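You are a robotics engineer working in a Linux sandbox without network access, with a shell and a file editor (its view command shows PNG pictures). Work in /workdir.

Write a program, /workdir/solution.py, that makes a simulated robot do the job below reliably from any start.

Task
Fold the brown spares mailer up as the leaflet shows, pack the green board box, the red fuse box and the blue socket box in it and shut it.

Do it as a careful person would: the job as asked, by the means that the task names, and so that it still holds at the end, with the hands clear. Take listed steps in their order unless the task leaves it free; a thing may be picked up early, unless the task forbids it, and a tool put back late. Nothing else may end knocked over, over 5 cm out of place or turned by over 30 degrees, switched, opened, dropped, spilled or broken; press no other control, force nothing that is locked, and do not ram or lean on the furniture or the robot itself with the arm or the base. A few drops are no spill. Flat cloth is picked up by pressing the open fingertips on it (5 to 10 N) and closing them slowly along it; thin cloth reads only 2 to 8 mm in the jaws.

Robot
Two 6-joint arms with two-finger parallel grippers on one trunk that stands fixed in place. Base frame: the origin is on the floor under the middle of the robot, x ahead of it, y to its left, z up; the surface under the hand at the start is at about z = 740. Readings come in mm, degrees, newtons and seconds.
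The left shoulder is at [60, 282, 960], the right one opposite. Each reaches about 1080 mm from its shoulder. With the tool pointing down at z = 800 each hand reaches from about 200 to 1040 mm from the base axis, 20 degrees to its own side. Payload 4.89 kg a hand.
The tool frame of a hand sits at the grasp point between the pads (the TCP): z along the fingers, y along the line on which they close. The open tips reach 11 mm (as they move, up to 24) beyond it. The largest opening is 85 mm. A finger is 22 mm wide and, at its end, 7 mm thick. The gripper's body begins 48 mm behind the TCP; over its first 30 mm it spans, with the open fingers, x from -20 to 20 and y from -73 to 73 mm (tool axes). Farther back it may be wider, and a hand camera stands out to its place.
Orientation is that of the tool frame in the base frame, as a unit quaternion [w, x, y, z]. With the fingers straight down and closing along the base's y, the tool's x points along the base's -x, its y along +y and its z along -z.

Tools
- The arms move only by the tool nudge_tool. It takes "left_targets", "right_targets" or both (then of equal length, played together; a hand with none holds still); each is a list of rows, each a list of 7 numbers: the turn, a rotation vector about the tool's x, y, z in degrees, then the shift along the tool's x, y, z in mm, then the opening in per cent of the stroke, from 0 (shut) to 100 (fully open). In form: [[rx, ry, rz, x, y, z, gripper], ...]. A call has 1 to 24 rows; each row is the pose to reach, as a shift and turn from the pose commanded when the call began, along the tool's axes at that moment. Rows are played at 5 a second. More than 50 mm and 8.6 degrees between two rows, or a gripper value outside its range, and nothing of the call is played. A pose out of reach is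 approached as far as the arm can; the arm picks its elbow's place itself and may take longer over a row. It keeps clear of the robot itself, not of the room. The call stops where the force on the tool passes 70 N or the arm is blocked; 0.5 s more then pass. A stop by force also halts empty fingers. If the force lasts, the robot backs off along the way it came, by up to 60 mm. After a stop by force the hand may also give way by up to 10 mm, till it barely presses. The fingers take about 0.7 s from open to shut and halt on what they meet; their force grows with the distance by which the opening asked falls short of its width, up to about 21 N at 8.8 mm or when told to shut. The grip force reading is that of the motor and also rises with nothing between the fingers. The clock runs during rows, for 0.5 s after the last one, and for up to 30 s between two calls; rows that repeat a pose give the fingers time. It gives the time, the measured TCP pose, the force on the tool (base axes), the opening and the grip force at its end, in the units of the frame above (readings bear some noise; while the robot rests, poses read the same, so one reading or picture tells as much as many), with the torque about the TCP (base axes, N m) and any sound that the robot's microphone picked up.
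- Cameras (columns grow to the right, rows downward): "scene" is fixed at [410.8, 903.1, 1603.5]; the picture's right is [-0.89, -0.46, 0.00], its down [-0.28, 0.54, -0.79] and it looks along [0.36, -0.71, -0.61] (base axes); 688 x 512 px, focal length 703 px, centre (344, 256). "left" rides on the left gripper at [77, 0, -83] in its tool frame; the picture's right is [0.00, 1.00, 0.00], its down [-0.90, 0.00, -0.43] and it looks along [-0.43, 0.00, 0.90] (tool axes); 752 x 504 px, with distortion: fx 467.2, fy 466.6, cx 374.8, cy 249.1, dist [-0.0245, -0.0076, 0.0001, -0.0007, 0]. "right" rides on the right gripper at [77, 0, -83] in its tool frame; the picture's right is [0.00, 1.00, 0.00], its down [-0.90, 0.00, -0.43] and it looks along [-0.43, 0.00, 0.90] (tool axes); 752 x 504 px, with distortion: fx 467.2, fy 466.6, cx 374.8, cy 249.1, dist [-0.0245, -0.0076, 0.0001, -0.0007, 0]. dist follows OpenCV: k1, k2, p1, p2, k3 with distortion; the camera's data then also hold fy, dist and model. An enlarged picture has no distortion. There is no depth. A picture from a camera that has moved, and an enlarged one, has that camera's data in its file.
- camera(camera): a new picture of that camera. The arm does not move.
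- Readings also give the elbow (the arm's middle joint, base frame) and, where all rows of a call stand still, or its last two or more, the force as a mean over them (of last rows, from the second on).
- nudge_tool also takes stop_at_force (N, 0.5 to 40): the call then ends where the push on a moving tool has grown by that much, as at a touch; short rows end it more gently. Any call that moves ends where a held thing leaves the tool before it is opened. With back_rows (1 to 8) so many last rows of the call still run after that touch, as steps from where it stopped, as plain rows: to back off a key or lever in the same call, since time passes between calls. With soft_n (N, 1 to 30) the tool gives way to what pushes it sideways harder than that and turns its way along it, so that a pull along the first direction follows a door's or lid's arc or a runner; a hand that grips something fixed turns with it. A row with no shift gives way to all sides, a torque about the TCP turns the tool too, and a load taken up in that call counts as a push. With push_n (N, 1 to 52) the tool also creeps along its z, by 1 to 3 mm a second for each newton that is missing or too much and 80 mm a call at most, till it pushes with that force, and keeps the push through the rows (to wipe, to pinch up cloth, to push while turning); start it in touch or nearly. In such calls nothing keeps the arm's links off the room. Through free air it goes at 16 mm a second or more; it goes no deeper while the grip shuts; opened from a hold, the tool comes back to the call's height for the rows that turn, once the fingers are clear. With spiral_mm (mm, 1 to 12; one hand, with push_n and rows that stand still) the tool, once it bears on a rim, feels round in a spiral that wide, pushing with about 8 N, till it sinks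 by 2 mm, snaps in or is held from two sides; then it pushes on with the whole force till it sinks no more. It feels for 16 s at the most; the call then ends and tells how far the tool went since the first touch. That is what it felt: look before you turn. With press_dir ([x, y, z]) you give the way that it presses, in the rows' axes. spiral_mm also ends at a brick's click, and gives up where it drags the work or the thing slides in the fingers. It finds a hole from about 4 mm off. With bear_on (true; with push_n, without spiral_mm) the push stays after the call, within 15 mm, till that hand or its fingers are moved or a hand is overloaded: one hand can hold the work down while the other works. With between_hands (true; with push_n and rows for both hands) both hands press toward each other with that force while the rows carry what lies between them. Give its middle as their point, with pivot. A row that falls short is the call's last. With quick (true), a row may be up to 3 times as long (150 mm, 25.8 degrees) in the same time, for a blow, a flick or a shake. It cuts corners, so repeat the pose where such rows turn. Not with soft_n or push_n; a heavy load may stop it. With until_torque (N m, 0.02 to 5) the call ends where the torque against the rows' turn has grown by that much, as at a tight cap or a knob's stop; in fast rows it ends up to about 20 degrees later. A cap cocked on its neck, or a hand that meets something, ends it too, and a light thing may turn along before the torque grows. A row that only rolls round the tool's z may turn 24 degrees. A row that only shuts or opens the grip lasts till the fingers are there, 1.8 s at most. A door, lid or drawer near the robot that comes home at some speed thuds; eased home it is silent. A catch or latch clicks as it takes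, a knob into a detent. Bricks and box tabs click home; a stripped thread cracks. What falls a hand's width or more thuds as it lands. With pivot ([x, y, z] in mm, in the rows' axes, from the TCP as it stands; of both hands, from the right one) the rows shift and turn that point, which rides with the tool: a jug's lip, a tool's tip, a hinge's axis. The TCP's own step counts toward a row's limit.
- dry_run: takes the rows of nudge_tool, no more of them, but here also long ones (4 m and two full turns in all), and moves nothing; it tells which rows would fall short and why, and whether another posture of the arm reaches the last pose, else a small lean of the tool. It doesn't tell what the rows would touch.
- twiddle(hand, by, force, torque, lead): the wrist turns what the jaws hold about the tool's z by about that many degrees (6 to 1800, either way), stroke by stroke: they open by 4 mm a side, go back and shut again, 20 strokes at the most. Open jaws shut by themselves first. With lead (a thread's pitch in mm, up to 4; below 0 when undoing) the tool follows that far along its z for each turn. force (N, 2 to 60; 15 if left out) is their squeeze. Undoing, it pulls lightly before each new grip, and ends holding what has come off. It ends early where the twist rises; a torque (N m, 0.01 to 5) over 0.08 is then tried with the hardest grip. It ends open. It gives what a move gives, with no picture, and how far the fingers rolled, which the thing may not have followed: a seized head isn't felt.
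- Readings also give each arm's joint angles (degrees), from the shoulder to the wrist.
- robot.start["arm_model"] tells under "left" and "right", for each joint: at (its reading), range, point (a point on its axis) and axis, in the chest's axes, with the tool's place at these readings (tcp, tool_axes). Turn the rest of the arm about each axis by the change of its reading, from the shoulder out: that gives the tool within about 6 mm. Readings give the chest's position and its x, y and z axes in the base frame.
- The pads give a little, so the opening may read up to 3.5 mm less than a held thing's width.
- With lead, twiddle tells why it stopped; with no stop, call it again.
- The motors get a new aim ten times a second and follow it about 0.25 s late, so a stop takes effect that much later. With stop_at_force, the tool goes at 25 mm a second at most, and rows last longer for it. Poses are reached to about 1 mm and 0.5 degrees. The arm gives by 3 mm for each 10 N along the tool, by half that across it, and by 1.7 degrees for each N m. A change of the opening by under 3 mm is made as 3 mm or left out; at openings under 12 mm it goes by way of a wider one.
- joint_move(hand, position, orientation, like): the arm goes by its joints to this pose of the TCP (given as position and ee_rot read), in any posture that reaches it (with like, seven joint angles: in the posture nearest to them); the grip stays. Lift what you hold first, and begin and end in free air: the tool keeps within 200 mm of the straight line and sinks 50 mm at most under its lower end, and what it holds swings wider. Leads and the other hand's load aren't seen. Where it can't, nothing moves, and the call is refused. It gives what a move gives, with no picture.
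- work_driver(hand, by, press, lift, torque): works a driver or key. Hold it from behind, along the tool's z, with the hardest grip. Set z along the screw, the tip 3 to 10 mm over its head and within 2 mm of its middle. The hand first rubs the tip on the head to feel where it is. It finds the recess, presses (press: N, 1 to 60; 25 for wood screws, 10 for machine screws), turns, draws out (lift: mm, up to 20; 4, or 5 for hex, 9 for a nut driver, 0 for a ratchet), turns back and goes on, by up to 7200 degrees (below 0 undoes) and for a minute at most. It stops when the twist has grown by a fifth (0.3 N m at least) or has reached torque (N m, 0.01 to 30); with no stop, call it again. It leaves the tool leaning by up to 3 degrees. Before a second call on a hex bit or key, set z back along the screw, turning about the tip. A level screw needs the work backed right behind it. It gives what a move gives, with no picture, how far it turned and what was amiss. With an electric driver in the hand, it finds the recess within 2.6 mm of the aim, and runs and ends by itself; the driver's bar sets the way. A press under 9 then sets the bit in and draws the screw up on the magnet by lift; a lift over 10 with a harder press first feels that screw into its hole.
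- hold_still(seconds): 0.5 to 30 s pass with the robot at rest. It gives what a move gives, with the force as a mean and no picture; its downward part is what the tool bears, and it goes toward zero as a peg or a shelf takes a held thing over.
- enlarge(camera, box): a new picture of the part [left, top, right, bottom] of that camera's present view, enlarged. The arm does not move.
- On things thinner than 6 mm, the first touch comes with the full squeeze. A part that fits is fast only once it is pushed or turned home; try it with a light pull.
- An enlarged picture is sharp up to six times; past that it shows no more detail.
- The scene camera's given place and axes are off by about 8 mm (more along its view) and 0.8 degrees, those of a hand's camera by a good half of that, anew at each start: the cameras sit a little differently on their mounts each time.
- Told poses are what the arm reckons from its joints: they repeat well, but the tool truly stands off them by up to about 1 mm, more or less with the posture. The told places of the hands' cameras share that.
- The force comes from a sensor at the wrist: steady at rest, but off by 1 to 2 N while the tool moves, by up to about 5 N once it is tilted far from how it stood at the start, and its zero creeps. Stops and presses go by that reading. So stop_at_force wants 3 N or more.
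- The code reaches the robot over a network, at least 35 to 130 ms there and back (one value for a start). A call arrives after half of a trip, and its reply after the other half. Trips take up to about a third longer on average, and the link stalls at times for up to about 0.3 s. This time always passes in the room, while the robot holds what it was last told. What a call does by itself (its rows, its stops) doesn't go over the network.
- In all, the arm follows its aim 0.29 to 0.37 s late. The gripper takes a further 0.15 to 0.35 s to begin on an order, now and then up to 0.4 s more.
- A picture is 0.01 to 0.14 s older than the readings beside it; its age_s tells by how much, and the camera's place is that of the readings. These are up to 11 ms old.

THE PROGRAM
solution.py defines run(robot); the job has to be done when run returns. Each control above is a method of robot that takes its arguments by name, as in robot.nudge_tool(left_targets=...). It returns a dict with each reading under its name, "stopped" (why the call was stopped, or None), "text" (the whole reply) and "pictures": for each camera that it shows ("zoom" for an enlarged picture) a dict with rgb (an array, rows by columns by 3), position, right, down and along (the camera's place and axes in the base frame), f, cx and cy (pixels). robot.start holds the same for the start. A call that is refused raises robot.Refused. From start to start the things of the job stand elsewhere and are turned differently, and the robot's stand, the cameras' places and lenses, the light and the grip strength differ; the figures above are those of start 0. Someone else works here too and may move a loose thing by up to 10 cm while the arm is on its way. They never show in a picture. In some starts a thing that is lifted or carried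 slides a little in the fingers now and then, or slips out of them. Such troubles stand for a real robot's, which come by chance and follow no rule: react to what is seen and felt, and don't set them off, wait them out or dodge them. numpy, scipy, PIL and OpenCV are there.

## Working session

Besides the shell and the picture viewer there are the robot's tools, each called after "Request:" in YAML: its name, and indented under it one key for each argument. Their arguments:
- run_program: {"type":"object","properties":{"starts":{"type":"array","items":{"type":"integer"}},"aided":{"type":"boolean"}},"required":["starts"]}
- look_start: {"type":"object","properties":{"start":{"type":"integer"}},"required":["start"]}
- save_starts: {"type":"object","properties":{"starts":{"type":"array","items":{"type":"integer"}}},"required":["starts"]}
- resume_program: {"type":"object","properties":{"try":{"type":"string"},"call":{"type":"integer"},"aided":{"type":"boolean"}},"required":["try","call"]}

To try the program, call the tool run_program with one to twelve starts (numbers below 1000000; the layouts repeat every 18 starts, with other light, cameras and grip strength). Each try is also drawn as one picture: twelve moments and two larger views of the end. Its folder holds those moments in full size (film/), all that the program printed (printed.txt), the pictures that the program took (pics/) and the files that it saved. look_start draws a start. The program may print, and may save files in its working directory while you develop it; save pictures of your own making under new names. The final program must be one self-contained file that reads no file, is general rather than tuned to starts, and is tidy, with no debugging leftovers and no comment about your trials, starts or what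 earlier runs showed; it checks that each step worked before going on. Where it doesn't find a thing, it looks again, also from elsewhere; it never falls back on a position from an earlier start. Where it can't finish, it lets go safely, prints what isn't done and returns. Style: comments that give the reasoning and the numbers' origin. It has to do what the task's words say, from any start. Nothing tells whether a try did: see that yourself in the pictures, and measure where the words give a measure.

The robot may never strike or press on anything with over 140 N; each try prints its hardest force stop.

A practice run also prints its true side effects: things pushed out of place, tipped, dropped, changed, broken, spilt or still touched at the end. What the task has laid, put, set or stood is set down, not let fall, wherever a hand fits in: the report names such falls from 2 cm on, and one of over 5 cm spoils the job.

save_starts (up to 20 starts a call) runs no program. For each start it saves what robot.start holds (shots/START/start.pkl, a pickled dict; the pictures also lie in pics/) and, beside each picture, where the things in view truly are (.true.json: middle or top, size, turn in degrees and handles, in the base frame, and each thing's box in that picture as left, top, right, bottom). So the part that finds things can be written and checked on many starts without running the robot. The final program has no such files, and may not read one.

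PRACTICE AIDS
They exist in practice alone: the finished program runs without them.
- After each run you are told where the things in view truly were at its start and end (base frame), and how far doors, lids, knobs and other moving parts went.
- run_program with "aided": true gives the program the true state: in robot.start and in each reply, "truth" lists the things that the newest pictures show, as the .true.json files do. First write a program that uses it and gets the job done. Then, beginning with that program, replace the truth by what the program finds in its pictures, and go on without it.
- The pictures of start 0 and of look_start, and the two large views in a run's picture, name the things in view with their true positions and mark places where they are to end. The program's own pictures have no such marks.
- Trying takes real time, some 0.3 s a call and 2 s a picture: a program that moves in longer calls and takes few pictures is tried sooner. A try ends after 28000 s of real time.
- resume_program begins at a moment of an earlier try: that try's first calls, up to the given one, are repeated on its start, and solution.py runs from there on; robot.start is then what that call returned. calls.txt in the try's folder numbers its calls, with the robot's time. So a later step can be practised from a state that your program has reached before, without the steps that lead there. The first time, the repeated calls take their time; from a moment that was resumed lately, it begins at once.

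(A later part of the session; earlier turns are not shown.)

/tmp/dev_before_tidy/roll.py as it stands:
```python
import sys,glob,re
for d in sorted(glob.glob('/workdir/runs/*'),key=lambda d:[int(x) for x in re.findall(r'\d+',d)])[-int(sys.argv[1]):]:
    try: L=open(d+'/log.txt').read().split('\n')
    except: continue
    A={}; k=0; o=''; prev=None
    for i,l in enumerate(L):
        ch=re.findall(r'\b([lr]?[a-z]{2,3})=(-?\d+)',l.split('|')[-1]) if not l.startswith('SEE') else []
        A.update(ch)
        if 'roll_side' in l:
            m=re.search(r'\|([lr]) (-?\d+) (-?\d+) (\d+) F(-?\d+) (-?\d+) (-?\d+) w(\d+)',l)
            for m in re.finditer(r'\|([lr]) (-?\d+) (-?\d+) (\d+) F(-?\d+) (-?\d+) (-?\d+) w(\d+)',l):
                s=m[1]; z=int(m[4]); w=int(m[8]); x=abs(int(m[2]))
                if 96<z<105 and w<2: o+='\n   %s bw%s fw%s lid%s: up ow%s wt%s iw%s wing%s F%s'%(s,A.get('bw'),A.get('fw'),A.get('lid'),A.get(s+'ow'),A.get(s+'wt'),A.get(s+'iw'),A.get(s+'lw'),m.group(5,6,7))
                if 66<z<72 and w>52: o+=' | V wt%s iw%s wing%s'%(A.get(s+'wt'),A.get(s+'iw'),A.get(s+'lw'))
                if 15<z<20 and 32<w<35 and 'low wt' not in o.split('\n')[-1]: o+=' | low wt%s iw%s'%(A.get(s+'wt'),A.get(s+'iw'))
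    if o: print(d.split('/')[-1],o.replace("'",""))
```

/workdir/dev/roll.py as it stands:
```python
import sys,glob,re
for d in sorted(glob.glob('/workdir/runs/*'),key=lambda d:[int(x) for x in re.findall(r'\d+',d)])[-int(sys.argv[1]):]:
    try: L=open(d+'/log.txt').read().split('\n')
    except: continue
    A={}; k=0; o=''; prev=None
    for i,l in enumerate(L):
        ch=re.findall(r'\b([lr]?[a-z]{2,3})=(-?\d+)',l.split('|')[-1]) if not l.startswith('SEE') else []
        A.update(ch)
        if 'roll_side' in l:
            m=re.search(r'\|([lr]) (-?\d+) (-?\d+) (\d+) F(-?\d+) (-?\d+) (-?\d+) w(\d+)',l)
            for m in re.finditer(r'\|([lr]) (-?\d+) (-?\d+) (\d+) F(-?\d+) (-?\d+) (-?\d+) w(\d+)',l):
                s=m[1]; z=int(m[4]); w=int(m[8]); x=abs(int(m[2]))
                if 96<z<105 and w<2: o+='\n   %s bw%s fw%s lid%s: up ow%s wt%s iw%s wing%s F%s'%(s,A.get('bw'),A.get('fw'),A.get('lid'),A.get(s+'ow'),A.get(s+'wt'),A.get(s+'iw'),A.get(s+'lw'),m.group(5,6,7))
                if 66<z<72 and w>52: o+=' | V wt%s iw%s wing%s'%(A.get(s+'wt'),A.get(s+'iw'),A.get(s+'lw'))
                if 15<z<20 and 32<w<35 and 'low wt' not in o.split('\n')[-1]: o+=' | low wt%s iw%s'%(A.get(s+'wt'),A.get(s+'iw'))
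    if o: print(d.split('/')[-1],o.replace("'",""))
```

Request:
run_program:
  starts: [67,39,38,37,36,43]
  aided: true

```text
start 67: the program ran to its end; ended at 790 s after 339 calls; force stops 0; side effects: none; picture: runs/046_start67/film.png
truly, at the start (base frame, mm): brown spares mailer middle [822.0, 150.0, 741.0], turned 69.0 degrees; green board box middle [1046.0, 227.0, 748.0], turned -34.0 degrees; brown spares mailer inside top [818.0, 152.0, 743.0], turned 69.0 degrees; red fuse box middle [726.0, -243.0, 748.0], turned -25.0 degrees; blue socket box middle [707.0, -130.0, 748.0], turned -26.0 degrees; brown spares mailer right lid wing middle [704.0, 308.0, 741.0], turned to 0.0 degrees (shut 90.0, open 0.0); brown spares mailer lid middle [666.0, 211.0, 741.0], turned to -0.0 degrees (shut 90.0, open 0.0); brown spares mailer tuck flap middle [592.0, 240.0, 741.0], turned to -0.0 degrees (shut 90.0, open 0.0); brown spares mailer right back ear middle [786.0, 286.0, 741.0], turned to 0.0 degrees (shut 90.0, open 0.0); brown spares mailer back wall middle [743.0, 181.0, 741.0], turned to -0.0 degrees (shut 90.0, open 0.0); brown spares mailer left lid wing middle [628.0, 114.0, 741.0], turned to 0.0 degrees (shut 90.0, open 0.0); brown spares mailer right outer wall middle [867.0, 266.0, 741.0], turned to -0.0 degrees (shut 90.0, open 0.0); brown spares mailer right wall top middle [879.0, 297.0, 741.0], turned to 0.0 degrees (shut 90.0, open 0.0); brown spares mailer right inner wall middle [892.0, 328.0, 741.0], turned to 0.0 degrees (shut 90.0, open 0.0); brown spares mailer left back ear middle [703.0, 74.0, 741.0], turned to 0.0 degrees (shut 90.0, open 0.0); brown spares mailer right front ear middle [941.0, 226.0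, 741.0], turned to -0.0 degrees (shut 90.0, open 0.0)
truly, at the end (base frame, mm): brown spares mailer left wall top middle [649.0, 149.0, 803.0], turned to 81.1 degrees (shut 90.0, open 0.0); brown spares mailer right wall top middle [647.0, -31.0, 803.0], turned to 80.1 degrees (shut 90.0, open 0.0); brown spares mailer left lid wing middle [650.0, 138.0, 778.0], turned to 96.2 degrees (shut 90.0, open 0.0); brown spares mailer left outer wall middle [649.0, 152.0, 772.0], turned to 89.6 degrees (shut 90.0, open 0.0); brown spares mailer right lid wing middle [648.0, -21.0, 778.0], turned to 96.2 degrees (shut 90.0, open 0.0); brown spares mailer left inner wall middle [649.0, 145.0, 774.0], turned to 98.1 degrees (shut 90.0, open 0.0); brown spares mailer right outer wall middle [647.0, -35.0, 772.0], turned to 89.6 degrees (shut 90.0, open 0.0); brown spares mailer right inner wall middle [647.0, -28.0, 774.0], turned to 99.1 degrees (shut 90.0, open 0.0); brown spares mailer lid middle [648.0, 59.0, 800.0], turned to 91.0 degrees (shut 90.0, open 0.0); brown spares mailer back wall middle [701.0, 58.0, 772.0], turned to 91.2 degrees (shut 90.0, open 0.0); brown spares mailer tuck flap middle [597.0, 59.0, 771.0], turned to 88.6 degrees (shut 90.0, open 0.0); brown spares mailer front wall middle [594.0, 59.0, 772.0], turned to 89.2 degrees (shut 90.0, open 0.0)
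truly, parts that move: brown spares mailer right lid wing turns from 90 (shut) to 0 (open) degrees: 0 at the start, 0 to 164 on the way, 96.2 at the end; brown spares mailer lid turns from 90 (shut) to 0 (open) degrees: -0 at the start, -0.9 to 91 on the way, 91 at the end; brown spares mailer tuck flap turns from 90 (shut) to 0 (open) degrees: -0 at the start, -0 to 119.7 on the way, 88.6 at the end; brown spares mailer right back ear turns from 90 (shut) to 0 (open) degrees: 0 at the start, -1.3 to 144.7 on the way, 89.5 at the end; brown spares mailer back wall turns from 90 (shut) to 0 (open) degrees: -0 at the start, -0.4 to 91.3 on the way, 91.2 at the end; brown spares mailer left lid wing turns from 90 (shut) to 0 (open) degrees: 0 at the start, 0 to 163.4 on the way, 96.2 at the end; brown spares mailer right outer wall turns from 90 (shut) to 0 (open) degrees: -0 at the start, -0.2 to 90.2 on the way, 89.6 at the end; brown spares mailer right wall top turns from 90 (shut) to 0 (open) degrees: 0 at the start, 0 to 98.7 on the way, 80.1 at the end
The mailer is folded, packed and shut.

start 39: the program ran to its end; ended at 639 s after 281 calls; force stops 0; side effects: none; picture: runs/046_start39/film.png
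truly, at the start (base frame, mm): brown spares mailer middle [719.0, 18.0, 741.0], turned -112.0 degrees; green board box middle [835.0, 382.0, 748.0], turned -151.0 degrees; brown spares mailer inside top [722.0, 17.0, 743.0], turned -112.0 degrees; red fuse box middle [815.0, -275.0, 748.0], turned -133.0 degrees; blue socket box middle [921.0, -327.0, 748.0], turned -154.0 degrees; brown spares mailer left front ear middle [684.0, 155.0, 741.0], turned to -0.0 degrees (shut 90.0, open 0.0); brown spares mailer right inner wall middle [648.0, -159.0, 741.0], turned to 0.0 degrees (shut 90.0, open 0.0); brown spares mailer left wall top middle [777.0, 165.0, 741.0], turned to 0.0 degrees (shut 90.0, open 0.0); brown spares mailer left inner wall middle [790.0, 196.0, 741.0], turned to 0.0 degrees (shut 90.0, open 0.0); brown spares mailer left outer wall middle [765.0, 133.0, 741.0], turned to -0.0 degrees (shut 90.0, open 0.0); brown spares mailer right wall top middle [660.0, -128.0, 741.0], turned to 0.0 degrees (shut 90.0, open 0.0); brown spares mailer right outer wall middle [673.0, -97.0, 741.0], turned to -0.0 degrees (shut 90.0, open 0.0); brown spares mailer front wall middle [640.0, 50.0, 741.0], turned to 0.0 degrees (shut 90.0, open 0.0); brown spares mailer right front ear middle [599.0, -56.0, 741.0], turned to -0.0 degrees (shut 90.0, open 0.0); brown spares mailer right back ear middle [754.0, -118.0, 741.0], turned to 0.0 degrees (shut 90.0, open 0.0); brown spares mailer left back ear middle [838.0, 93.0, 741.0], turned to 0.0 degrees (shut 90.0, open 0.0)
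truly, at the end (base frame, mm): brown spares mailer right wall top middle [658.0, -93.0, 803.0], turned to 80.7 degrees (shut 90.0, open 0.0); brown spares mailer left wall top middle [657.0, 88.0, 803.0], turned to 81.2 degrees (shut 90.0, open 0.0); brown spares mailer right lid wing middle [659.0, -82.0, 778.0], turned to 96.3 degrees (shut 90.0, open 0.0); brown spares mailer left lid wing middle [658.0, 76.0, 778.0], turned to 97.8 degrees (shut 90.0, open 0.0); brown spares mailer right outer wall middle [658.0, -96.0, 772.0], turned to 89.6 degrees (shut 90.0, open 0.0); brown spares mailer left outer wall middle [657.0, 91.0, 772.0], turned to 89.6 degrees (shut 90.0, open 0.0); brown spares mailer right inner wall middle [658.0, -89.0, 774.0], turned to 98.5 degrees (shut 90.0, open 0.0); brown spares mailer left inner wall middle [657.0, 84.0, 774.0], turned to 98.0 degrees (shut 90.0, open 0.0); brown spares mailer lid middle [658.0, -3.0, 800.0], turned to 91.3 degrees (shut 90.0, open 0.0); brown spares mailer front wall middle [603.0, -3.0, 772.0], turned to 89.2 degrees (shut 90.0, open 0.0); brown spares mailer tuck flap middle [606.0, -3.0, 771.0], turned to 88.3 degrees (shut 90.0, open 0.0); brown spares mailer back wall middle [711.0, -2.0, 772.0], turned to 91.2 degrees (shut 90.0, open 0.0)
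truly, parts that move: brown spares mailer left front ear turns from 90 (shut) to 0 (open) degrees: -0 at the start, -0 to 149.7 on the way, 89.5 at the end; brown spares mailer right inner wall turns from 90 (shut) to 0 (open) degrees: 0 at the start, 0 to 109.2 on the way, 98.5 at the end; brown spares mailer left wall top turns from 90 (shut) to 0 (open) degrees: 0 at the start, 0 to 98.1 on the way, 81.2 at the end; brown spares mailer left inner wall turns from 90 (shut) to 0 (open) degrees: 0 at the start, 0 to 109.1 on the way, 98 at the end; brown spares mailer left outer wall turns from 90 (shut) to 0 (open) degrees: -0 at the start, -0 to 90.3 on the way, 89.6 at the end; brown spares mailer right wall top turns from 90 (shut) to 0 (open) degrees: 0 at the start, -0.8 to 98.5 on the way, 80.7 at the end; brown spares mailer right outer wall turns from 90 (shut) to 0 (open) degrees: -0 at the start, -0 to 89.9 on the way, 89.6 at the end; brown spares mailer front wall turns from 90 (shut) to 0 (open) degrees: 0 at the start, -0.2 to 132.9 on the way, 89.2 at the end
The mailer is folded, packed and shut.

start 38: the program ran to its end; ended at 749 s after 301 calls; force stops 0; side effects: none; picture: runs/046_start38/film.png
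truly, at the start (base frame, mm): brown spares mailer middle [860.0, 87.0, 741.0], turned 97.0 degrees; green board box middle [985.0, 328.0, 748.0], turned -1.0 degrees; brown spares mailer inside top [856.0, 87.0, 743.0], turned 97.0 degrees; red fuse box middle [761.0, -225.0, 748.0], turned 147.0 degrees; blue socket box middle [850.0, -287.0, 748.0], turned -143.0 degrees; brown spares mailer right lid wing middle [682.0, 172.0, 741.0], turned to 0.0 degrees (shut 90.0, open 0.0); brown spares mailer tuck flap middle [615.0, 59.0, 741.0], turned to -0.0 degrees (shut 90.0, open 0.0); brown spares mailer left lid wing middle [706.0, -36.0, 741.0], turned to 0.0 degrees (shut 90.0, open 0.0); brown spares mailer lid middle [694.0, 68.0, 741.0], turned to -0.0 degrees (shut 90.0, open 0.0); brown spares mailer left back ear middle [791.0, -35.0, 741.0], turned to 0.0 degrees (shut 90.0, open 0.0); brown spares mailer right back ear middle [765.0, 191.0, 741.0], turned to 0.0 degrees (shut 90.0, open 0.0); brown spares mailer left inner wall middle [882.0, -103.0, 741.0], turned to 0.0 degrees (shut 90.0, open 0.0); brown spares mailer left wall top middle [879.0, -70.0, 741.0], turned to 0.0 degrees (shut 90.0, open 0.0); brown spares mailer back wall middle [776.0, 77.0, 741.0], turned to -0.0 degrees (shut 90.0, open 0.0); brown spares mailer left outer wall middle [875.0, -36.0, 741.0], turned to -0.0 degrees (shut 90.0, open 0.0); brown spares mailer right outer wall middle [846.0, 210.0, 741.0], turned to -0.0 degrees (shut 90.0, open 0.0)
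truly, at the end (base frame, mm): brown spares mailer right wall top middle [651.0, -35.0, 803.0], turned to 80.8 degrees (shut 90.0, open 0.0); brown spares mailer left wall top middle [647.0, 145.0, 803.0], turned to 81.5 degrees (shut 90.0, open 0.0); brown spares mailer right lid wing middle [651.0, -24.0, 779.0], turned to 96.7 degrees (shut 90.0, open 0.0); brown spares mailer left lid wing middle [648.0, 135.0, 780.0], turned to 96.6 degrees (shut 90.0, open 0.0); brown spares mailer right outer wall middle [651.0, -38.0, 772.0], turned to 89.6 degrees (shut 90.0, open 0.0); brown spares mailer left outer wall middle [647.0, 149.0, 772.0], turned to 89.6 degrees (shut 90.0, open 0.0); brown spares mailer right inner wall middle [651.0, -31.0, 774.0], turned to 98.5 degrees (shut 90.0, open 0.0); brown spares mailer left inner wall middle [647.0, 142.0, 774.0], turned to 97.7 degrees (shut 90.0, open 0.0); brown spares mailer lid middle [649.0, 55.0, 802.0], turned to 89.7 degrees (shut 90.0, open 0.0); brown spares mailer back wall middle [702.0, 56.0, 772.0], turned to 91.1 degrees (shut 90.0, open 0.0); brown spares mailer tuck flap middle [598.0, 54.0, 774.0], turned to 89.9 degrees (shut 90.0, open 0.0); brown spares mailer front wall middle [595.0, 54.0, 772.0], turned to 89.2 degrees (shut 90.0, open 0.0)
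truly, parts that move: brown spares mailer right lid wing turns from 90 (shut) to 0 (open) degrees: 0 at the start, 0 to 162.2 on the way, 96.7 at the end; brown spares mailer tuck flap turns from 90 (shut) to 0 (open) degrees: -0 at the start, -0 to 116.6 on the way, 89.9 at the end; brown spares mailer left lid wing turns from 90 (shut) to 0 (open) degrees: 0 at the start, 0 to 162.5 on the way, 96.6 at the end; brown spares mailer lid turns from 90 (shut) to 0 (open) degrees: -0 at the start, -1.1 to 89.7 on the way, 89.7 at the end; brown spares mailer left back ear turns from 90 (shut) to 0 (open) degrees: 0 at the start, -4.9 to 145.6 on the way, 89.5 at the end; brown spares mailer right back ear turns from 90 (shut) to 0 (open) degrees: 0 at the start, -1.3 to 141.4 on the way, 89.5 at the end; brown spares mailer left inner wall turns from 90 (shut) to 0 (open) degrees: 0 at the start, 0 to 108.9 on the way, 97.7 at the end; brown spares mailer left wall top turns from 90 (shut) to 0 (open) degrees: 0 at the start, -0.4 to 96.9 on the way, 81.5 at the end
The mailer is folded, packed and shut.

start 37: the program ran to its end; ended at 675 s after 277 calls; force stops 0; side effects: none; picture: runs/046_start37/film.png
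truly, at the start (base frame, mm): brown spares mailer middle [819.0, 4.0, 741.0], turned 64.0 degrees; green board box middle [960.0, 376.0, 748.0], turned -15.0 degrees; brown spares mailer inside top [816.0, 5.0, 743.0], turned 64.0 degrees; red fuse box middle [876.0, -273.0, 748.0], turned 96.0 degrees; blue socket box middle [1006.0, -285.0, 748.0], turned -73.0 degrees; brown spares mailer right lid wing middle [715.0, 171.0, 741.0], turned to 0.0 degrees (shut 90.0, open 0.0); brown spares mailer left inner wall middle [735.0, -168.0, 741.0], turned to 0.0 degrees (shut 90.0, open 0.0); brown spares mailer right back ear middle [795.0, 142.0, 741.0], turned to 0.0 degrees (shut 90.0, open 0.0); brown spares mailer tuck flap middle [598.0, 113.0, 741.0], turned to -0.0 degrees (shut 90.0, open 0.0); brown spares mailer left wall top middle [749.0, -138.0, 741.0], turned to 0.0 degrees (shut 90.0, open 0.0); brown spares mailer lid middle [669.0, 78.0, 741.0], turned to -0.0 degrees (shut 90.0, open 0.0); brown spares mailer left back ear middle [694.0, -62.0, 741.0], turned to 0.0 degrees (shut 90.0, open 0.0); brown spares mailer left outer wall middle [764.0, -108.0, 741.0], turned to -0.0 degrees (shut 90.0, open 0.0); brown spares mailer left lid wing middle [623.0, -16.0, 741.0], turned to 0.0 degrees (shut 90.0, open 0.0); brown spares mailer right inner wall middle [904.0, 175.0, 741.0], turned to 0.0 degrees (shut 90.0, open 0.0); brown spares mailer back wall middle [743.0, 41.0, 741.0], turned to -0.0 degrees (shut 90.0, open 0.0)
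truly, at the end (base frame, mm): brown spares mailer middle [656.0, 2.0, 741.0], turned -90.0 degrees; brown spares mailer left wall top middle [657.0, 92.0, 803.0], turned to 81.9 degrees (shut 90.0, open 0.0); brown spares mailer right wall top middle [656.0, -88.0, 803.0], turned to 81.0 degrees (shut 90.0, open 0.0); brown spares mailer left lid wing middle [657.0, 81.0, 779.0], turned to 97.1 degrees (shut 90.0, open 0.0); brown spares mailer left outer wall middle [657.0, 95.0, 772.0], turned to 89.6 degrees (shut 90.0, open 0.0); brown spares mailer left inner wall middle [657.0, 88.0, 773.0], turned to 97.4 degrees (shut 90.0, open 0.0); brown spares mailer right lid wing middle [657.0, -77.0, 779.0], turned to 98.4 degrees (shut 90.0, open 0.0); brown spares mailer right outer wall middle [656.0, -92.0, 772.0], turned to 89.6 degrees (shut 90.0, open 0.0); brown spares mailer right inner wall middle [656.0, -84.0, 774.0], turned to 98.3 degrees (shut 90.0, open 0.0); brown spares mailer lid middle [657.0, 2.0, 801.0], turned to 90.6 degrees (shut 90.0, open 0.0); brown spares mailer tuck flap middle [605.0, 2.0, 772.0], turned to 89.0 degrees (shut 90.0, open 0.0); brown spares mailer front wall middle [602.0, 2.0, 772.0], turned to 89.2 degrees (shut 90.0, open 0.0); brown spares mailer back wall middle [710.0, 2.0, 772.0], turned to 91.1 degrees (shut 90.0, open 0.0)
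truly, parts that move: brown spares mailer right lid wing turns from 90 (shut) to 0 (open) degrees: 0 at the start, 0 to 165.4 on the way, 98.4 at the end; brown spares mailer left inner wall turns from 90 (shut) to 0 (open) degrees: 0 at the start, 0 to 109.6 on the way, 97.4 at the end; brown spares mailer right back ear turns from 90 (shut) to 0 (open) degrees: 0 at the start, -5.6 to 143.8 on the way, 89.5 at the end; brown spares mailer tuck flap turns from 90 (shut) to 0 (open) degrees: -0 at the start, -0 to 115.9 on the way, 89 at the end; brown spares mailer left wall top turns from 90 (shut) to 0 (open) degrees: 0 at the start, 0 to 98.2 on the way, 81.9 at the end; brown spares mailer lid turns from 90 (shut) to 0 (open) degrees: -0 at the start, -0.8 to 90.6 on the way, 90.6 at the end; brown spares mailer left back ear turns from 90 (shut) to 0 (open) degrees: 0 at the start, -1.3 to 143.5 on the way, 89.5 at the end; brown spares mailer left outer wall turns from 90 (shut) to 0 (open) degrees: -0 at the start, -0 to 90.3 on the way, 89.6 at the end
The mailer is folded, packed and shut.

start 36: the program ran to its end; ended at 632 s after 269 calls; force stops 0; side effects: none; picture: runs/046_start36/film.png
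truly, at the start (base frame, mm): brown spares mailer middle [733.0, 28.0, 741.0], turned -97.0 degrees; green board box middle [936.0, 244.0, 748.0], turned 158.0 degrees; brown spares mailer inside top [737.0, 27.0, 743.0], turned -97.0 degrees; red fuse box middle [762.0, -258.0, 748.0], turned -60.0 degrees; blue socket box middle [898.0, -198.0, 748.0], turned -15.0 degrees; brown spares mailer left front ear middle [665.0, 151.0, 741.0], turned to -0.0 degrees (shut 90.0, open 0.0); brown spares mailer front wall middle [650.0, 38.0, 741.0], turned to 0.0 degrees (shut 90.0, open 0.0); brown spares mailer right inner wall middle [709.0, -162.0, 741.0], turned to 0.0 degrees (shut 90.0, open 0.0); brown spares mailer left outer wall middle [749.0, 151.0, 741.0], turned to -0.0 degrees (shut 90.0, open 0.0); brown spares mailer left wall top middle [753.0, 184.0, 741.0], turned to 0.0 degrees (shut 90.0, open 0.0); brown spares mailer left inner wall middle [758.0, 217.0, 741.0], turned to 0.0 degrees (shut 90.0, open 0.0); brown spares mailer right wall top middle [713.0, -129.0, 741.0], turned to 0.0 degrees (shut 90.0, open 0.0); brown spares mailer right front ear middle [637.0, -75.0, 741.0], turned to -0.0 degrees (shut 90.0, open 0.0); brown spares mailer right outer wall middle [718.0, -96.0, 741.0], turned to -0.0 degrees (shut 90.0, open 0.0); brown spares mailer left back ear middle [830.0, 130.0, 741.0], turned to 0.0 degrees (shut 90.0, open 0.0); brown spares mailer right back ear middle [801.0, -96.0, 741.0], turned to 0.0 degrees (shut 90.0, open 0.0)
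truly, at the end (base frame, mm): brown spares mailer left wall top middle [660.0, 94.0, 803.0], turned to 81.1 degrees (shut 90.0, open 0.0); brown spares mailer right wall top middle [661.0, -87.0, 803.0], turned to 80.3 degrees (shut 90.0, open 0.0); brown spares mailer left lid wing middle [661.0, 84.0, 778.0], turned to 94.6 degrees (shut 90.0, open 0.0); brown spares mailer left outer wall middle [660.0, 97.0, 772.0], turned to 89.6 degrees (shut 90.0, open 0.0); brown spares mailer right lid wing middle [662.0, -75.0, 778.0], turned to 98.1 degrees (shut 90.0, open 0.0); brown spares mailer left inner wall middle [660.0, 90.0, 774.0], turned to 98.1 degrees (shut 90.0, open 0.0); brown spares mailer right outer wall middle [661.0, -90.0, 772.0], turned to 89.6 degrees (shut 90.0, open 0.0); brown spares mailer right inner wall middle [661.0, -83.0, 774.0], turned to 99.0 degrees (shut 90.0, open 0.0); brown spares mailer lid middle [661.0, 3.0, 801.0], turned to 90.9 degrees (shut 90.0, open 0.0); brown spares mailer front wall middle [606.0, 3.0, 772.0], turned to 89.2 degrees (shut 90.0, open 0.0); brown spares mailer tuck flap middle [609.0, 3.0, 772.0], turned to 88.7 degrees (shut 90.0, open 0.0); brown spares mailer back wall middle [714.0, 4.0, 772.0], turned to 91.2 degrees (shut 90.0, open 0.0)
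truly, parts that move: brown spares mailer left front ear turns from 90 (shut) to 0 (open) degrees: -0 at the start, -0.6 to 151.8 on the way, 89.5 at the end; brown spares mailer front wall turns from 90 (shut) to 0 (open) degrees: 0 at the start, -0.1 to 134.5 on the way, 89.2 at the end; brown spares mailer right inner wall turns from 90 (shut) to 0 (open) degrees: 0 at the start, 0 to 109.2 on the way, 99 at the end; brown spares mailer left outer wall turns from 90 (shut) to 0 (open) degrees: -0 at the start, -0 to 90.3 on the way, 89.6 at the end; brown spares mailer left wall top turns from 90 (shut) to 0 (open) degrees: 0 at the start, 0 to 98.2 on the way, 81.1 at the end; brown spares mailer left inner wall turns from 90 (shut) to 0 (open) degrees: 0 at the start, 0 to 109.5 on the way, 98.1 at the end; brown spares mailer right wall top turns from 90 (shut) to 0 (open) degrees: 0 at the start, -0.5 to 98.2 on the way, 80.3 at the end; brown spares mailer right front ear turns from 90 (shut) to 0 (open) degrees: -0 at the start, -0.6 to 151.6 on the way, 89.5 at the end
The mailer is folded, packed and shut.

start 43: the program ran to its end; ended at 793 s after 328 calls; force stops 0; side effects: none; picture: runs/046_start43/film.png
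truly, at the start (base frame, mm): brown spares mailer middle [792.0, 195.0, 741.0], turned -30.0 degrees; green board box middle [1047.0, 430.0, 748.0], turned -93.0 degrees; brown spares mailer inside top [794.0, 198.0, 743.0], turned -30.0 degrees; red fuse box middle [786.0, -29.0, 748.0], turned -153.0 degrees; blue socket box middle [988.0, -50.0, 748.0], turned -15.0 degrees; brown spares mailer left inner wall middle [627.0, 292.0, 741.0], turned to -0.0 degrees (shut 90.0, open 0.0); brown spares mailer left wall top middle [656.0, 275.0, 741.0], turned to -0.0 degrees (shut 90.0, open 0.0); brown spares mailer left back ear middle [736.0, 324.0, 741.0], turned to 0.0 degrees (shut 90.0, open 0.0); brown spares mailer left lid wing middle [787.0, 393.0, 741.0], turned to 0.0 degrees (shut 90.0, open 0.0); brown spares mailer left outer wall middle [685.0, 258.0, 741.0], turned to -0.0 degrees (shut 90.0, open 0.0); brown spares mailer left front ear middle [652.0, 181.0, 741.0], turned to -0.0 degrees (shut 90.0, open 0.0); brown spares mailer back wall middle [835.0, 268.0, 741.0], turned to -0.0 degrees (shut 90.0, open 0.0); brown spares mailer lid middle [877.0, 339.0, 741.0], turned to -0.0 degrees (shut 90.0, open 0.0); brown spares mailer tuck flap middle [917.0, 408.0, 741.0], turned to -0.0 degrees (shut 90.0, open 0.0)
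truly, at the end (base frame, mm): brown spares mailer left wall top middle [708.0, 96.0, 803.0], turned to 80.9 degrees (shut 90.0, open 0.0); brown spares mailer right wall top middle [710.0, -84.0, 803.0], turned to 80.2 degrees (shut 90.0, open 0.0); brown spares mailer left lid wing middle [709.0, 86.0, 779.0], turned to 95.4 degrees (shut 90.0, open 0.0); brown spares mailer right lid wing middle [711.0, -74.0, 779.0], turned to 95.5 degrees (shut 90.0, open 0.0); brown spares mailer left outer wall middle [708.0, 99.0, 772.0], turned to 89.6 degrees (shut 90.0, open 0.0); brown spares mailer left inner wall middle [708.0, 92.0, 774.0], turned to 98.3 degrees (shut 90.0, open 0.0); brown spares mailer right outer wall middle [710.0, -88.0, 772.0], turned to 89.6 degrees (shut 90.0, open 0.0); brown spares mailer right inner wall middle [710.0, -81.0, 774.0], turned to 99.1 degrees (shut 90.0, open 0.0); brown spares mailer lid middle [710.0, 6.0, 801.0], turned to 90.5 degrees (shut 90.0, open 0.0); brown spares mailer tuck flap middle [658.0, 5.0, 772.0], turned to 89.1 degrees (shut 90.0, open 0.0); brown spares mailer front wall middle [655.0, 5.0, 772.0], turned to 89.2 degrees (shut 90.0, open 0.0); brown spares mailer back wall middle [763.0, 6.0, 772.0], turned to 91.1 degrees (shut 90.0, open 0.0)
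truly, parts that move: brown spares mailer left inner wall turns from 90 (shut) to 0 (open) degrees: -0 at the start, -0 to 108.8 on the way, 98.3 at the end; brown spares mailer left wall top turns from 90 (shut) to 0 (open) degrees: -0 at the start, -0 to 98.7 on the way, 80.9 at the end; brown spares mailer left back ear turns from 90 (shut) to 0 (open) degrees: 0 at the start, -1.2 to 144.6 on the way, 89.5 at the end; brown spares mailer left lid wing turns from 90 (shut) to 0 (open) degrees: 0 at the start, 0 to 163.2 on the way, 95.4 at the end; brown spares mailer left outer wall turns from 90 (shut) to 0 (open) degrees: -0 at the start, -0 to 90.3 on the way, 89.6 at the end; brown spares mailer left front ear turns from 90 (shut) to 0 (open) degrees: -0 at the start, -0.8 to 151.7 on the way, 89.5 at the end; brown spares mailer back wall turns from 90 (shut) to 0 (open) degrees: -0 at the start, -0.4 to 91.3 on the way, 91.1 at the end; brown spares mailer lid turns from 90 (shut) to 0 (open) degrees: -0 at the start, -0.9 to 90.5 on the way, 90.5 at the end
The mailer is folded, packed and shut.
```

```bash
cd /workdir; python3 dev/sum.py 6; python3 dev/roll.py 6
```

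```text
046_start36 drags 2 setdowns 3 letgo 0 [survey fit 0.98 err [-2.1 -4.1] 0.4] [place_b fit 0.83 err [ 1.  -0.8] 0.1] [place_b fit 0.83 err [ 0.4 -0.3] -0.4] held b85 f85 click@2 click@2 [lower_lid@265 (left hand): the held thing left the tool;] END 269
046_start37 drags 3 setdowns 3 letgo 0 [place_b fit 0.77 err [ 0.3 -0.9] 0.1] [place_b fit 0.83 err [ 0.8 -0.5] 0.1] held b87 f87 click@1 click@1 [lower_lid@273 (left hand): the held thing left the tool;] END 277
046_start38 drags 4 setdowns 3 letgo 0 [survey fit 0.99 err [2.5 6.6] 0.4] [place_b fit 0.86 err [0.6 1.5] 0.6] [place_b fit 0.86 err [ 0.3 -0.2] 0.4] [place_b fit 0.84 err [ 0.6 -0.1] -0.5] [place_b fit 0.82 err [ 0.2 -0.4] 0.3] held b85 f84 click@1 click@1 [lower_lid@297 (left hand): the held thing left the tool;] END 301
046_start39 drags 2 setdowns 3 letgo 1 [survey fit 0.98 err [ 0.2 -4.6] -0.3] [place_b fit 0.83 err [-0.2 -0.5] -0.3] [place_b fit 0.82 err [-0.7 -0.6] -0.5] held b86 f87 click@1 click@1 [stow@157 (left hand): the held thing left the tool;] [lower_lid@277 (left hand): the held thing left the tool;] END 281
046_start43 drags 3 setdowns 6 letgo 0 [miss clear_b blue] [place_b fit 0.84 err [-1.9 -0.3] 0.3] [place_b fit 0.84 err [-0.9 -0.7] -0.6] held b88 f90 click@3 click@0 click@2 [lower_lid@324 (left hand): the held thing left the tool;] [shut fit 0.80 err [-0.4  0.1] 0.2 lid=78] END 328
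046_start67 drags 4 setdowns 5 letgo 0 [place_b fit 0.82 err [-1.3  1. ] 0.5] [place_b fit 0.87 err [0.8 0.9] 0.6] [place_b fit 0.82 err [1.1 0.7] 0.3] [place_b fit 0.81 err [ 1.9 -0.2] -0.3] [miss place_b blue] held b86 f85 click@1 click@0 click@2 [lower_lid@335 (left hand): the held thing left the tool;] END 339
046_start36 
   l bw85 fw88 lid1: up ow84 wt6 iw6 wingNone F(2, 0, 0) | V wt74 iw12 wingNone | low wt98 iw55
   r bw88 fw89 lid1: up ow84 wt6 iw6 wingNone F(3, -1, -1) | V wt76 iw12 wingNone | low wt98 iw54
046_start37 
   l bw87 fw87 lid1: up ow84 wt6 iw6 wingNone F(1, 1, -1) | V wt77 iw12 wingNone | low wt98 iw55
   r bw90 fw89 lid1: up ow83 wt7 iw6 wingNone F(-1, -1, 0) | V wt74 iw12 wingNone | low wt98 iw55
046_start38 
   l bw85 fw84 lid1: up ow85 wt6 iw6 wingNone F(0, -2, -2) | V wt73 iw12 wingNone | low wt97 iw55
   r bw87 fw87 lid1: up ow84 wt6 iw6 wingNone F(2, -2, 0) | V wt74 iw12 wingNone | low wt98 iw53
046_start39 
   l bw86 fw87 lid1: up ow83 wt7 iw6 wingNone F(-1, -1, 0) | V wt74 iw12 wingNone | low wt98 iw56
   r bw88 fw88 lid1: up ow83 wt7 iw6 wingNone F(0, 2, 1) | V wt75 iw12 wingNone | low wt98 iw55
046_start43 
   l bw88 fw90 lid1: up ow84 wt6 iw6 wingNone F(-1, 1, 1) | V wt75 iw12 wingNone | low wt98 iw54
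   r bw88 fw90 lid1: up ow84 wt6 iw6 wingNone F(0, 2, -1) | V wt74 iw12 wingNone | low wt98 iw55
046_start67 
   l bw86 fw85 lid1: up ow84 wt6 iw6 wingNone F(-2, -1, -1) | V wt74 iw12 wingNone | low wt98 iw54
   r bw89 fw87 lid1: up ow84 wt6 iw6 wingNone F(2, -1, 0) | V wt75 iw12 wingNone | low wt98 iw53
```

View /workdir/runs/046_start67/film.png

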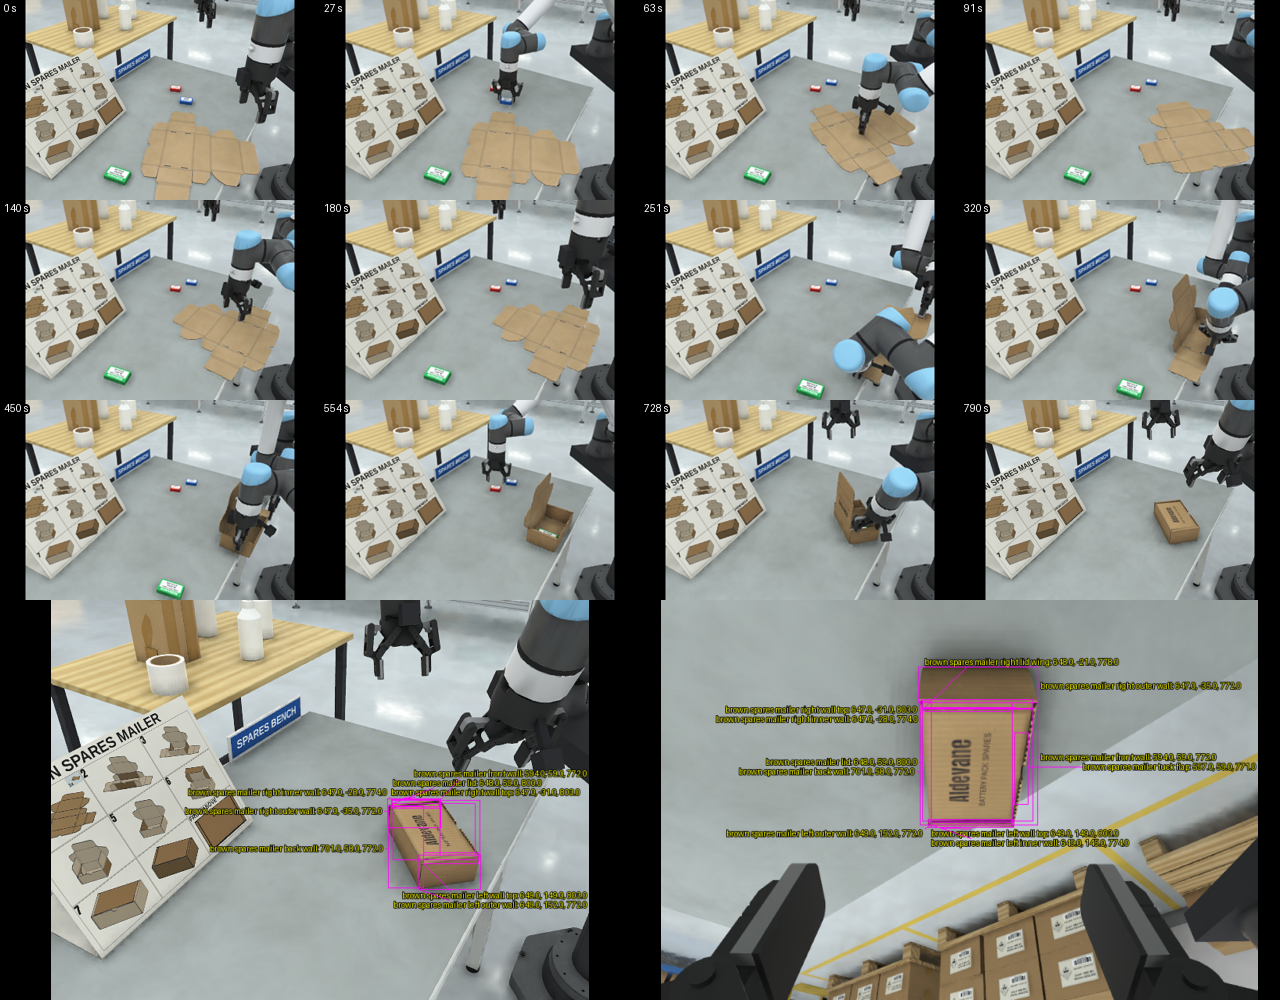

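```bash
cd /workdir; grep -n -B6 -A28 "157 stow" runs/046_start39/log.txt | cut -c1-200; echo; sed -n '/===== shut/,$p' runs/046_start43/log.txt | cut -c1-200 | tail -32
```

```text
154-151 pick:1091 |l -380 172 125 F0 0 1 w85 | M -1 -1 1 y-0.2 t0|
155-ITEM green board box 835 382 29 ('err [-0.3  0.5  8. ] -0', 'tilt', 0, True)
156-153 pick:1097 |l -383 178 44 F0 1 1 w62 | M -1 -1 1 y-0.2 t0|
157-154 pick:1098 |l -385 181 8 F0 0 1 w62 | M -1 -1 1 y-0.2 t0|
158-155 pick:1099 |l -385 181 5 F0 0 2 w45 | M -1 -1 1 y-0.2 t0|
159-156 stow:1208 |l -385 181 31 F0 0 0 w45 | M -1 -1 1 y-0.2 t0| G(-384 179 34 y-61 t0) 
160:157 stow:1209 |l -203 -18 30 F0 1 2 w37 | M -1 -1 1 y-0.2 t0| G(-260 30 8 y-80 t0)  STOP stopped in row 13 (left hand): the held thing left the tool; the comma
161-158 let_go:601 |l -203 -27 172 F-1 0 0 w53 | M -1 -1 1 y-0.2 t0|
162-159 look:724 |l -175 -37 303 F0 -1 1 w85|r 175 -37 303 F0 0 0 w85 | M -1 -1 1 y-0.2 t0|
163-SEE fit 0.95 at 656 -3 -89.6 err [-0.7 -1.3] -0.4  |  t0.1
164-162 rest:683 |l -403 -134 290 F1 0 0 w85|r 396 -139 290 F0 0 0 w85 | M -1 -1 1 y-0.4 t0|
165-163 lies_inside:1220 |r 0 10 270 F0 0 0 w85 | M -1 -1 1 y-0.4 t0|
166-165 lies_inside:1222 |r 396 -139 290 F0 0 0 w85 | M -1 -1 1 y-0.4 t0|
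167-166 survey_views:686 |l -342 45 330 F0 0 0 w85|r 337 41 330 F0 0 0 w85 | M -1 -1 1 y-0.4 t0|
168-ITEM green board box 687 257 10 ('err [-0.8  1.   8. ] 0', 'tilt', 0, True)
169-169 grips:1073 DRY  every row is in reach
170-170 rest:683 |l -403 -134 289 F0 1 0 w85|r 396 -138 290 F0 0 0 w85 | M -1 -1 1 y-0.4 t0|
171-171 pick:1091 |l -257 21 125 F0 1 1 w85 | M -1 -1 1 y-0.4 t0|
172-ITEM green board box 687 258 10 ('err [-0.5  0.4  8. ] -0', 'tilt', 0, True)
173-173 pick:1097 |l -259 29 43 F0 0 1 w62 | M -1 -1 1 y-0.4 t0|
174-174 pick:1098 |l -260 33 8 F0 0 2 w62 | M -1 -1 1 y-0.4 t0|
175-175 pick:1099 |l -260 33 5 F0 1 1 w45 | M -1 -1 1 y-0.4 t0|
176-176 stow:1208 |l -260 32 31 F0 0 0 w45 | M -1 -1 1 y-0.4 t0| G(-260 31 32 y-80 t0) 
177-177 stow:1209 |l -189 -29 31 F0 0 0 w45 | M -1 -1 1 y-0.4 t0| G(-189 -30 32 y89 t0) 
178-178 stow:1210 |l -36 1 54 F0 0 0 w45 | M -1 -1 1 y-0.4 t0| G(-35 0 55 y89 t14) 
179-179 set_down:1117 |l -36 1 13 F0 2 1 w45 | M -1 -1 1 y-0.4 t0| G(-35 0 15 y89 t14)  STOP stopped in row 16 (left hand): the force on the tool changed by as muc
180-180 set_down:1120 |l -29 -2 44 F0 1 0 w54 | M -1 -1 1 y-0.4 t0| G(-37 0 10 y-89 t0) 
181-181 stow:1214 |l -403 -133 290 F0 1 1 w85 | M -1 -1 1 y-0.4 t0|
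182-182 look:724 |l -174 -35 302 F-1 0 0 w85|r 175 -38 303 F1 1 0 w85 | M -1 -1 1 y-0.4 t0|
183-SEE fit 0.96 at 656 -3 -89.8 err [-0.9 -1.2] -0.2  |  t0.1
184-185 rest:683 |l -403 -133 291 F1 1 1 w85|r 397 -139 290 F0 1 0 w85 | M -1 -1 1 y-0.2 t0|
185-186 lies_inside:1220 |r 1 9 270 F0 0 1 w85 | M -1 -1 1 y-0.2 t0|
186-188 lies_inside:1222 |r 397 -139 290 F0 0 0 w85 | M -1 -1 1 y-0.2 t0|
187-189 grips:1073 DRY  every row is in reach
188-190 rest:683 |l -403 -133 291 F0 1 0 w85|r 397 -139 290 F-1 -1 0 w85 | M -1 -1 1 y-0.2 t0|

298 lower_lid:1343 |l -99 -1 69 F0 1 2 w70 | M -1 -0 1 y-0.4 t0|
299 lower_lid:1344 |l -99 1 60 F-1 -2 16 w71 | M -1 -0 1 y-0.4 t0|
300 pinch_tuck:1281 |l -99 1 60 F-1 -1 17 w71|r 24 54 232 F0 2 0 w50 | M -1 -0 1 y-0.4 t0|
301 pinch_tuck:1282 |l -99 0 60 F0 -1 16 w71|r 25 55 181 F0 1 0 w3 | M -1 -0 2 y-0.4 t0|
302 lower_lid:1347 |l -99 1 60 F0 0 15 w71|r 26 40 167 F1 -3 2 w3 | M 0 2 2 y0.6 t0| G(-37 2 11 y89 t0)  R(36 -24 11 y0 t0)  B(36 22 11 y0 t0) lid=1 tf=89
303 lower_lid:1348 |l -99 1 60 F0 0 15 w71|r 25 40 167 F2 -2 3 w3 | M 0 2 2 y0.6 t0|
304 lower_lid:1350 |l -99 1 60 F0 0 15 w71|r 20 49 215 F0 1 -1 w60 | M 0 2 1 y0.6 t0|tf=50
305 lower_lid:1352 |l -99 1 60 F0 0 15 w71|r 20 39 154 F0 0 4 w42 | M 0 2 1 y0.6 t0|lid=4 tf=110
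306 lower_lid:1354 |l -99 1 60 F0 1 15 w71|r 20 25 146 F0 1 4 w34 | M 0 2 1 y0.6 t0|bw=91 lid=10 tf=114
307 lower_lid:1354 |l -99 1 60 F0 0 15 w71|r 20 12 138 F0 2 5 w35 | M 0 2 1 y0.6 t0|lid=18
308 lower_lid:1354 |l -99 1 60 F0 0 15 w71|r 20 2 124 F-2 3 1 w39 | M 0 1 1 y0.6 t0|lid=27 tf=117
309 lower_lid:1354 |l -99 1 60 F0 0 14 w71|r 20 -6 114 F0 1 5 w43 | M 0 1 1 y0.6 t0|lid=36 tf=114
310 lower_lid:1354 |l -99 1 60 F-1 0 15 w71|r 20 -13 104 F-1 1 4 w43 | M 0 1 1 y0.6 t0|lid=44
311 lower_lid:1354 |l -99 1 60 F0 0 15 w71|r 20 -17 96 F0 1 2 w43 | M 0 1 1 y0.6 t0|lid=51
312 lower_lid:1354 |l -99 1 60 F-1 0 15 w71|r 20 -19 91 F0 1 2 w43 | M 0 1 1 y0.6 t0|lid=55
313 lower_lid:1354 |l -99 1 60 F0 0 15 w71|r 20 -20 86 F0 -1 3 w42 | M 0 1 1 y0.6 t0|lid=59
314 lower_lid:1354 |l -99 1 60 F0 0 15 w71|r 20 -22 79 F0 0 3 w43 | M 0 1 1 y0.6 t0|lid=64
315 lower_lid:1357 |l -99 1 60 F0 0 15 w71|r 20 -25 82 F-1 1 3 w49 | M 0 1 1 y0.6 t0|tf=105
316 lower_lid:1357 |l -99 1 60 F0 0 15 w71|r 20 -33 86 F0 5 2 w60 | M 0 1 1 y0.6 t0|lid=67
317 lower_lid:1357 |l -99 1 60 F0 0 15 w71|r 20 -44 77 F0 4 2 w76 | M 0 1 1 y0.6 t0|lid=76 tf=101
318 lower_lid:1357 |l -99 1 60 F0 0 15 w71|r 20 -45 69 F0 1 3 w75 | M 0 1 1 y0.6 t0|lid=83 tf=96
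319 lower_lid:1357 |l -99 1 60 F0 0 14 w71|r 20 -45 65 F1 1 3 w75 | M 0 1 1 y0.6 t0|lid=87 tf=92
320 press_lid:1319 |l -99 1 60 F0 0 15 w71|r 20 -45 63 F1 2 2 w76 | M 0 1 1 y0.6 t0|lid=90 tf=90
321 press_lid:1320 |l -99 1 60 F-1 0 15 w71|r 20 -45 62 F0 2 2 w76 | M 0 1 1 y0.6 t0|
322 press_lid:1321 |l -99 1 60 F0 0 15 w71|r 20 -45 79 F0 1 0 w75 | M 0 1 1 y0.6 t0|
323 press_lid:1322 |l -99 1 60 F-1 0 15 w71|r 20 -46 214 F0 1 0 w75 | M 0 1 1 y0.6 t0|
324 lower_lid:1359 |l -99 0 152 F0 0 1 w70 | M 0 1 1 y0.6 t0| STOP stopped in row 3 (left hand): the held thing left the tool; the comman
325 lower_lid:1359 |l -99 0 212 F0 0 1 w70|r 20 -44 214 F0 1 0 w75 | M 0 1 1 y0.6 t0|
326 look:724 |l -171 -39 304 F0 0 1 w85|r 179 -41 303 F-1 2 -1 w85 | M 0 1 1 y0.6 t0|
SEE fit 0.80 at 709 6 -89.2 err [-0.4  0.1] 0.2 lid=78 |  t0.2
FLAP lid 92 90.5 False
END 328
```

```bash
cd /workdir; cat dev/off.py; ls shots | wc -l; ls shots/0 shots/0/pics; df -h /workdir | tail -1; nproc
```

```text
"""offline helpers: exec this to get the program's functions"""
import json,pickle,time,glob,sys,os
for _f in ('p1_base','p2_vision'): exec(open('/workdir/dev/%s.py'%_f).read())
np.set_printoptions(precision=1,suppress=True,linewidth=200)
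def loadpic(f):
    f=f[:-4] if f.endswith('.png') else f
    c={k:(np.array(v) if isinstance(v,list) else v) for k,v in json.load(open(f+'.json')).items()}
    c['rgb']=cv2.imread(f+'.png')[:,:,::-1].copy(); return c
def pose_of(c,width=85):
    r,d,a=c['right'],c['down'],c['along']
    x=-0.9023*d-0.4311*a; z=-0.4311*d+0.9023*a
    ax=np.c_[x,r,z]; return Pose(c['position']-ax@[77,0,-83],ax,width)
def mkview(f,mount=None,width=85):
    c=loadpic(f); v=View(c,pose_of(c,width),np.zeros(6) if mount is None else mount); v.rgb=c['rgb']; v.c=c
    lens=np.array([[v.focal[0],0,v.centre[0]],[0,v.focal[1],v.centre[1]],[0,0,1]]); v.rgb=cv2.undistort(c['rgb'],lens,c.get('dist',np.zeros(5)))
    return v
def truth(i):
    T={}
    for c in ('left','right','scene'):
        t=json.load(open(f'/workdir/shots/{i}/pics/000_{c}.true.json'))
        for x in (t['things'] if isinstance(t,dict) else t): T[x['name']]=x
    return T
def draw(v,slabs,colour=None,spacing=6):
    im=v.rgb.copy(); im[v.free==0]//=2
    if slabs:
        _,_,p,n=silhouette(v,slabs,spacing); o=edge_offsets(v.share(colour or BROWN),p,n,3)
        for q,k in zip(p,o): cv2.circle(im,(int(round(q[0])),int(round(q[1]))),1,(0,0,255) if abs(k)<=3 else (255,0,0),-1)
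    return im
def wire(v,slabs,im=None):
    im=v.rgb.copy() if im is None else im
    for s in slabs:
        p=v.project(np.array(s.outline,float)@s.axes[:,:2].T+s.origin); cv2.polylines(im,[np.round(p*8).astype(np.int32)],True,(0,0,255),1,cv2.LINE_AA,3)
    return im
def sheet(ims,cols=2,w=752,f='/tmp/s.png'):
    ims=[cv2.resize(i,(w,int(i.shape[0]*w/i.shape[1])),interpolation=cv2.INTER_AREA) for i in ims]
    while len(ims)%cols: ims.append(np.zeros_like(ims[0]))
    cv2.imwrite(f,np.vstack([np.hstack(ims[i:i+cols]) for i in range(0,len(ims),cols)])[:,:,::-1])
def runviews(run):
    """[(call, view, truth)] of a run's hand pictures, with the run's calibration"""
    d=sorted(glob.glob('/workdir/runs/%s*'%run))[0]
    P=[p for p in pickle.load(open(d+'/pics.pkl','rb')) if p[1]!='scene']
    fs=sorted(f for f in glob.glob(d+'/pics/*.png') if f.endswith(('left.png','right.png')) and not os.path.basename(f).startswith('000'))[-len(P):]
    st=sorted(glob.glob(d+'/state_*.pkl'),key=os.path.getsize)[-1]
    mounts={k[1]:v[1] for k,v in dict((a[1],b) for a,b in pickle.load(open(st,'rb'))[1])['mounts'][1]}
    out=[]
    for (n,cam,w,t),f in zip(P,fs):
        s=-1 if cam=='left' else 1; assert f.endswith(cam+'.png')
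        out.append((n,lambda f=f,s=s,w=w:mkview(f,mounts[s].copy(),w[s]),{x['name'].replace('brown spares mailer ',''):x for x in t or []}))
    return out
18
shots/0:
pics
start.pkl

shots/0/pics:
000_left.json
000_left.png
000_left.true.json
000_right.json
000_right.png
000_right.true.json
000_scene.json
000_scene.png
000_scene.true.json
/dev/vda        252G  2.5G   79G   4% /
2
```

Request:
save_starts:
  starts: [1000,1001,1002,1003,1004,1005,1006,1007,1008,1009,1010,1011,1012,1013,1014,1015,1016,1017,1018,1019]

```text
shots/1000: start.pkl, pics/000_scene.true.json, pics/000_right.true.json, pics/000_left.true.json
shots/1001: start.pkl, pics/000_scene.true.json, pics/000_right.true.json, pics/000_left.true.json
shots/1002: start.pkl, pics/000_scene.true.json, pics/000_right.true.json, pics/000_left.true.json
shots/1003: start.pkl, pics/000_scene.true.json, pics/000_right.true.json, pics/000_left.true.json
shots/1004: start.pkl, pics/000_scene.true.json, pics/000_right.true.json, pics/000_left.true.json
shots/1005: start.pkl, pics/000_scene.true.json, pics/000_right.true.json, pics/000_left.true.json
shots/1006: start.pkl, pics/000_scene.true.json, pics/000_right.true.json, pics/000_left.true.json
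shots/1007: start.pkl, pics/000_scene.true.json, pics/000_right.true.json, pics/000_left.true.json
shots/1008: start.pkl, pics/000_scene.true.json, pics/000_right.true.json, pics/000_left.true.json
shots/1009: start.pkl, pics/000_scene.true.json, pics/000_right.true.json, pics/000_left.true.json
shots/1010: start.pkl, pics/000_scene.true.json, pics/000_right.true.json, pics/000_left.true.json
shots/1011: start.pkl, pics/000_scene.true.json, pics/000_right.true.json, pics/000_left.true.json
shots/1012: start.pkl, pics/000_scene.true.json, pics/000_right.true.json, pics/000_left.true.json
shots/1013: start.pkl, pics/000_scene.true.json, pics/000_right.true.json, pics/000_left.true.json
shots/1014: start.pkl, pics/000_scene.true.json, pics/000_right.true.json, pics/000_left.true.json
shots/1015: start.pkl, pics/000_scene.true.json, pics/000_right.true.json, pics/000_left.true.json
shots/1016: start.pkl, pics/000_scene.true.json, pics/000_right.true.json, pics/000_left.true.json
shots/1017: start.pkl, pics/000_scene.true.json, pics/000_right.true.json, pics/000_left.true.json
shots/1018: start.pkl, pics/000_scene.true.json, pics/000_right.true.json, pics/000_left.true.json
shots/1019: start.pkl, pics/000_scene.true.json, pics/000_right.true.json, pics/000_left.true.json
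```

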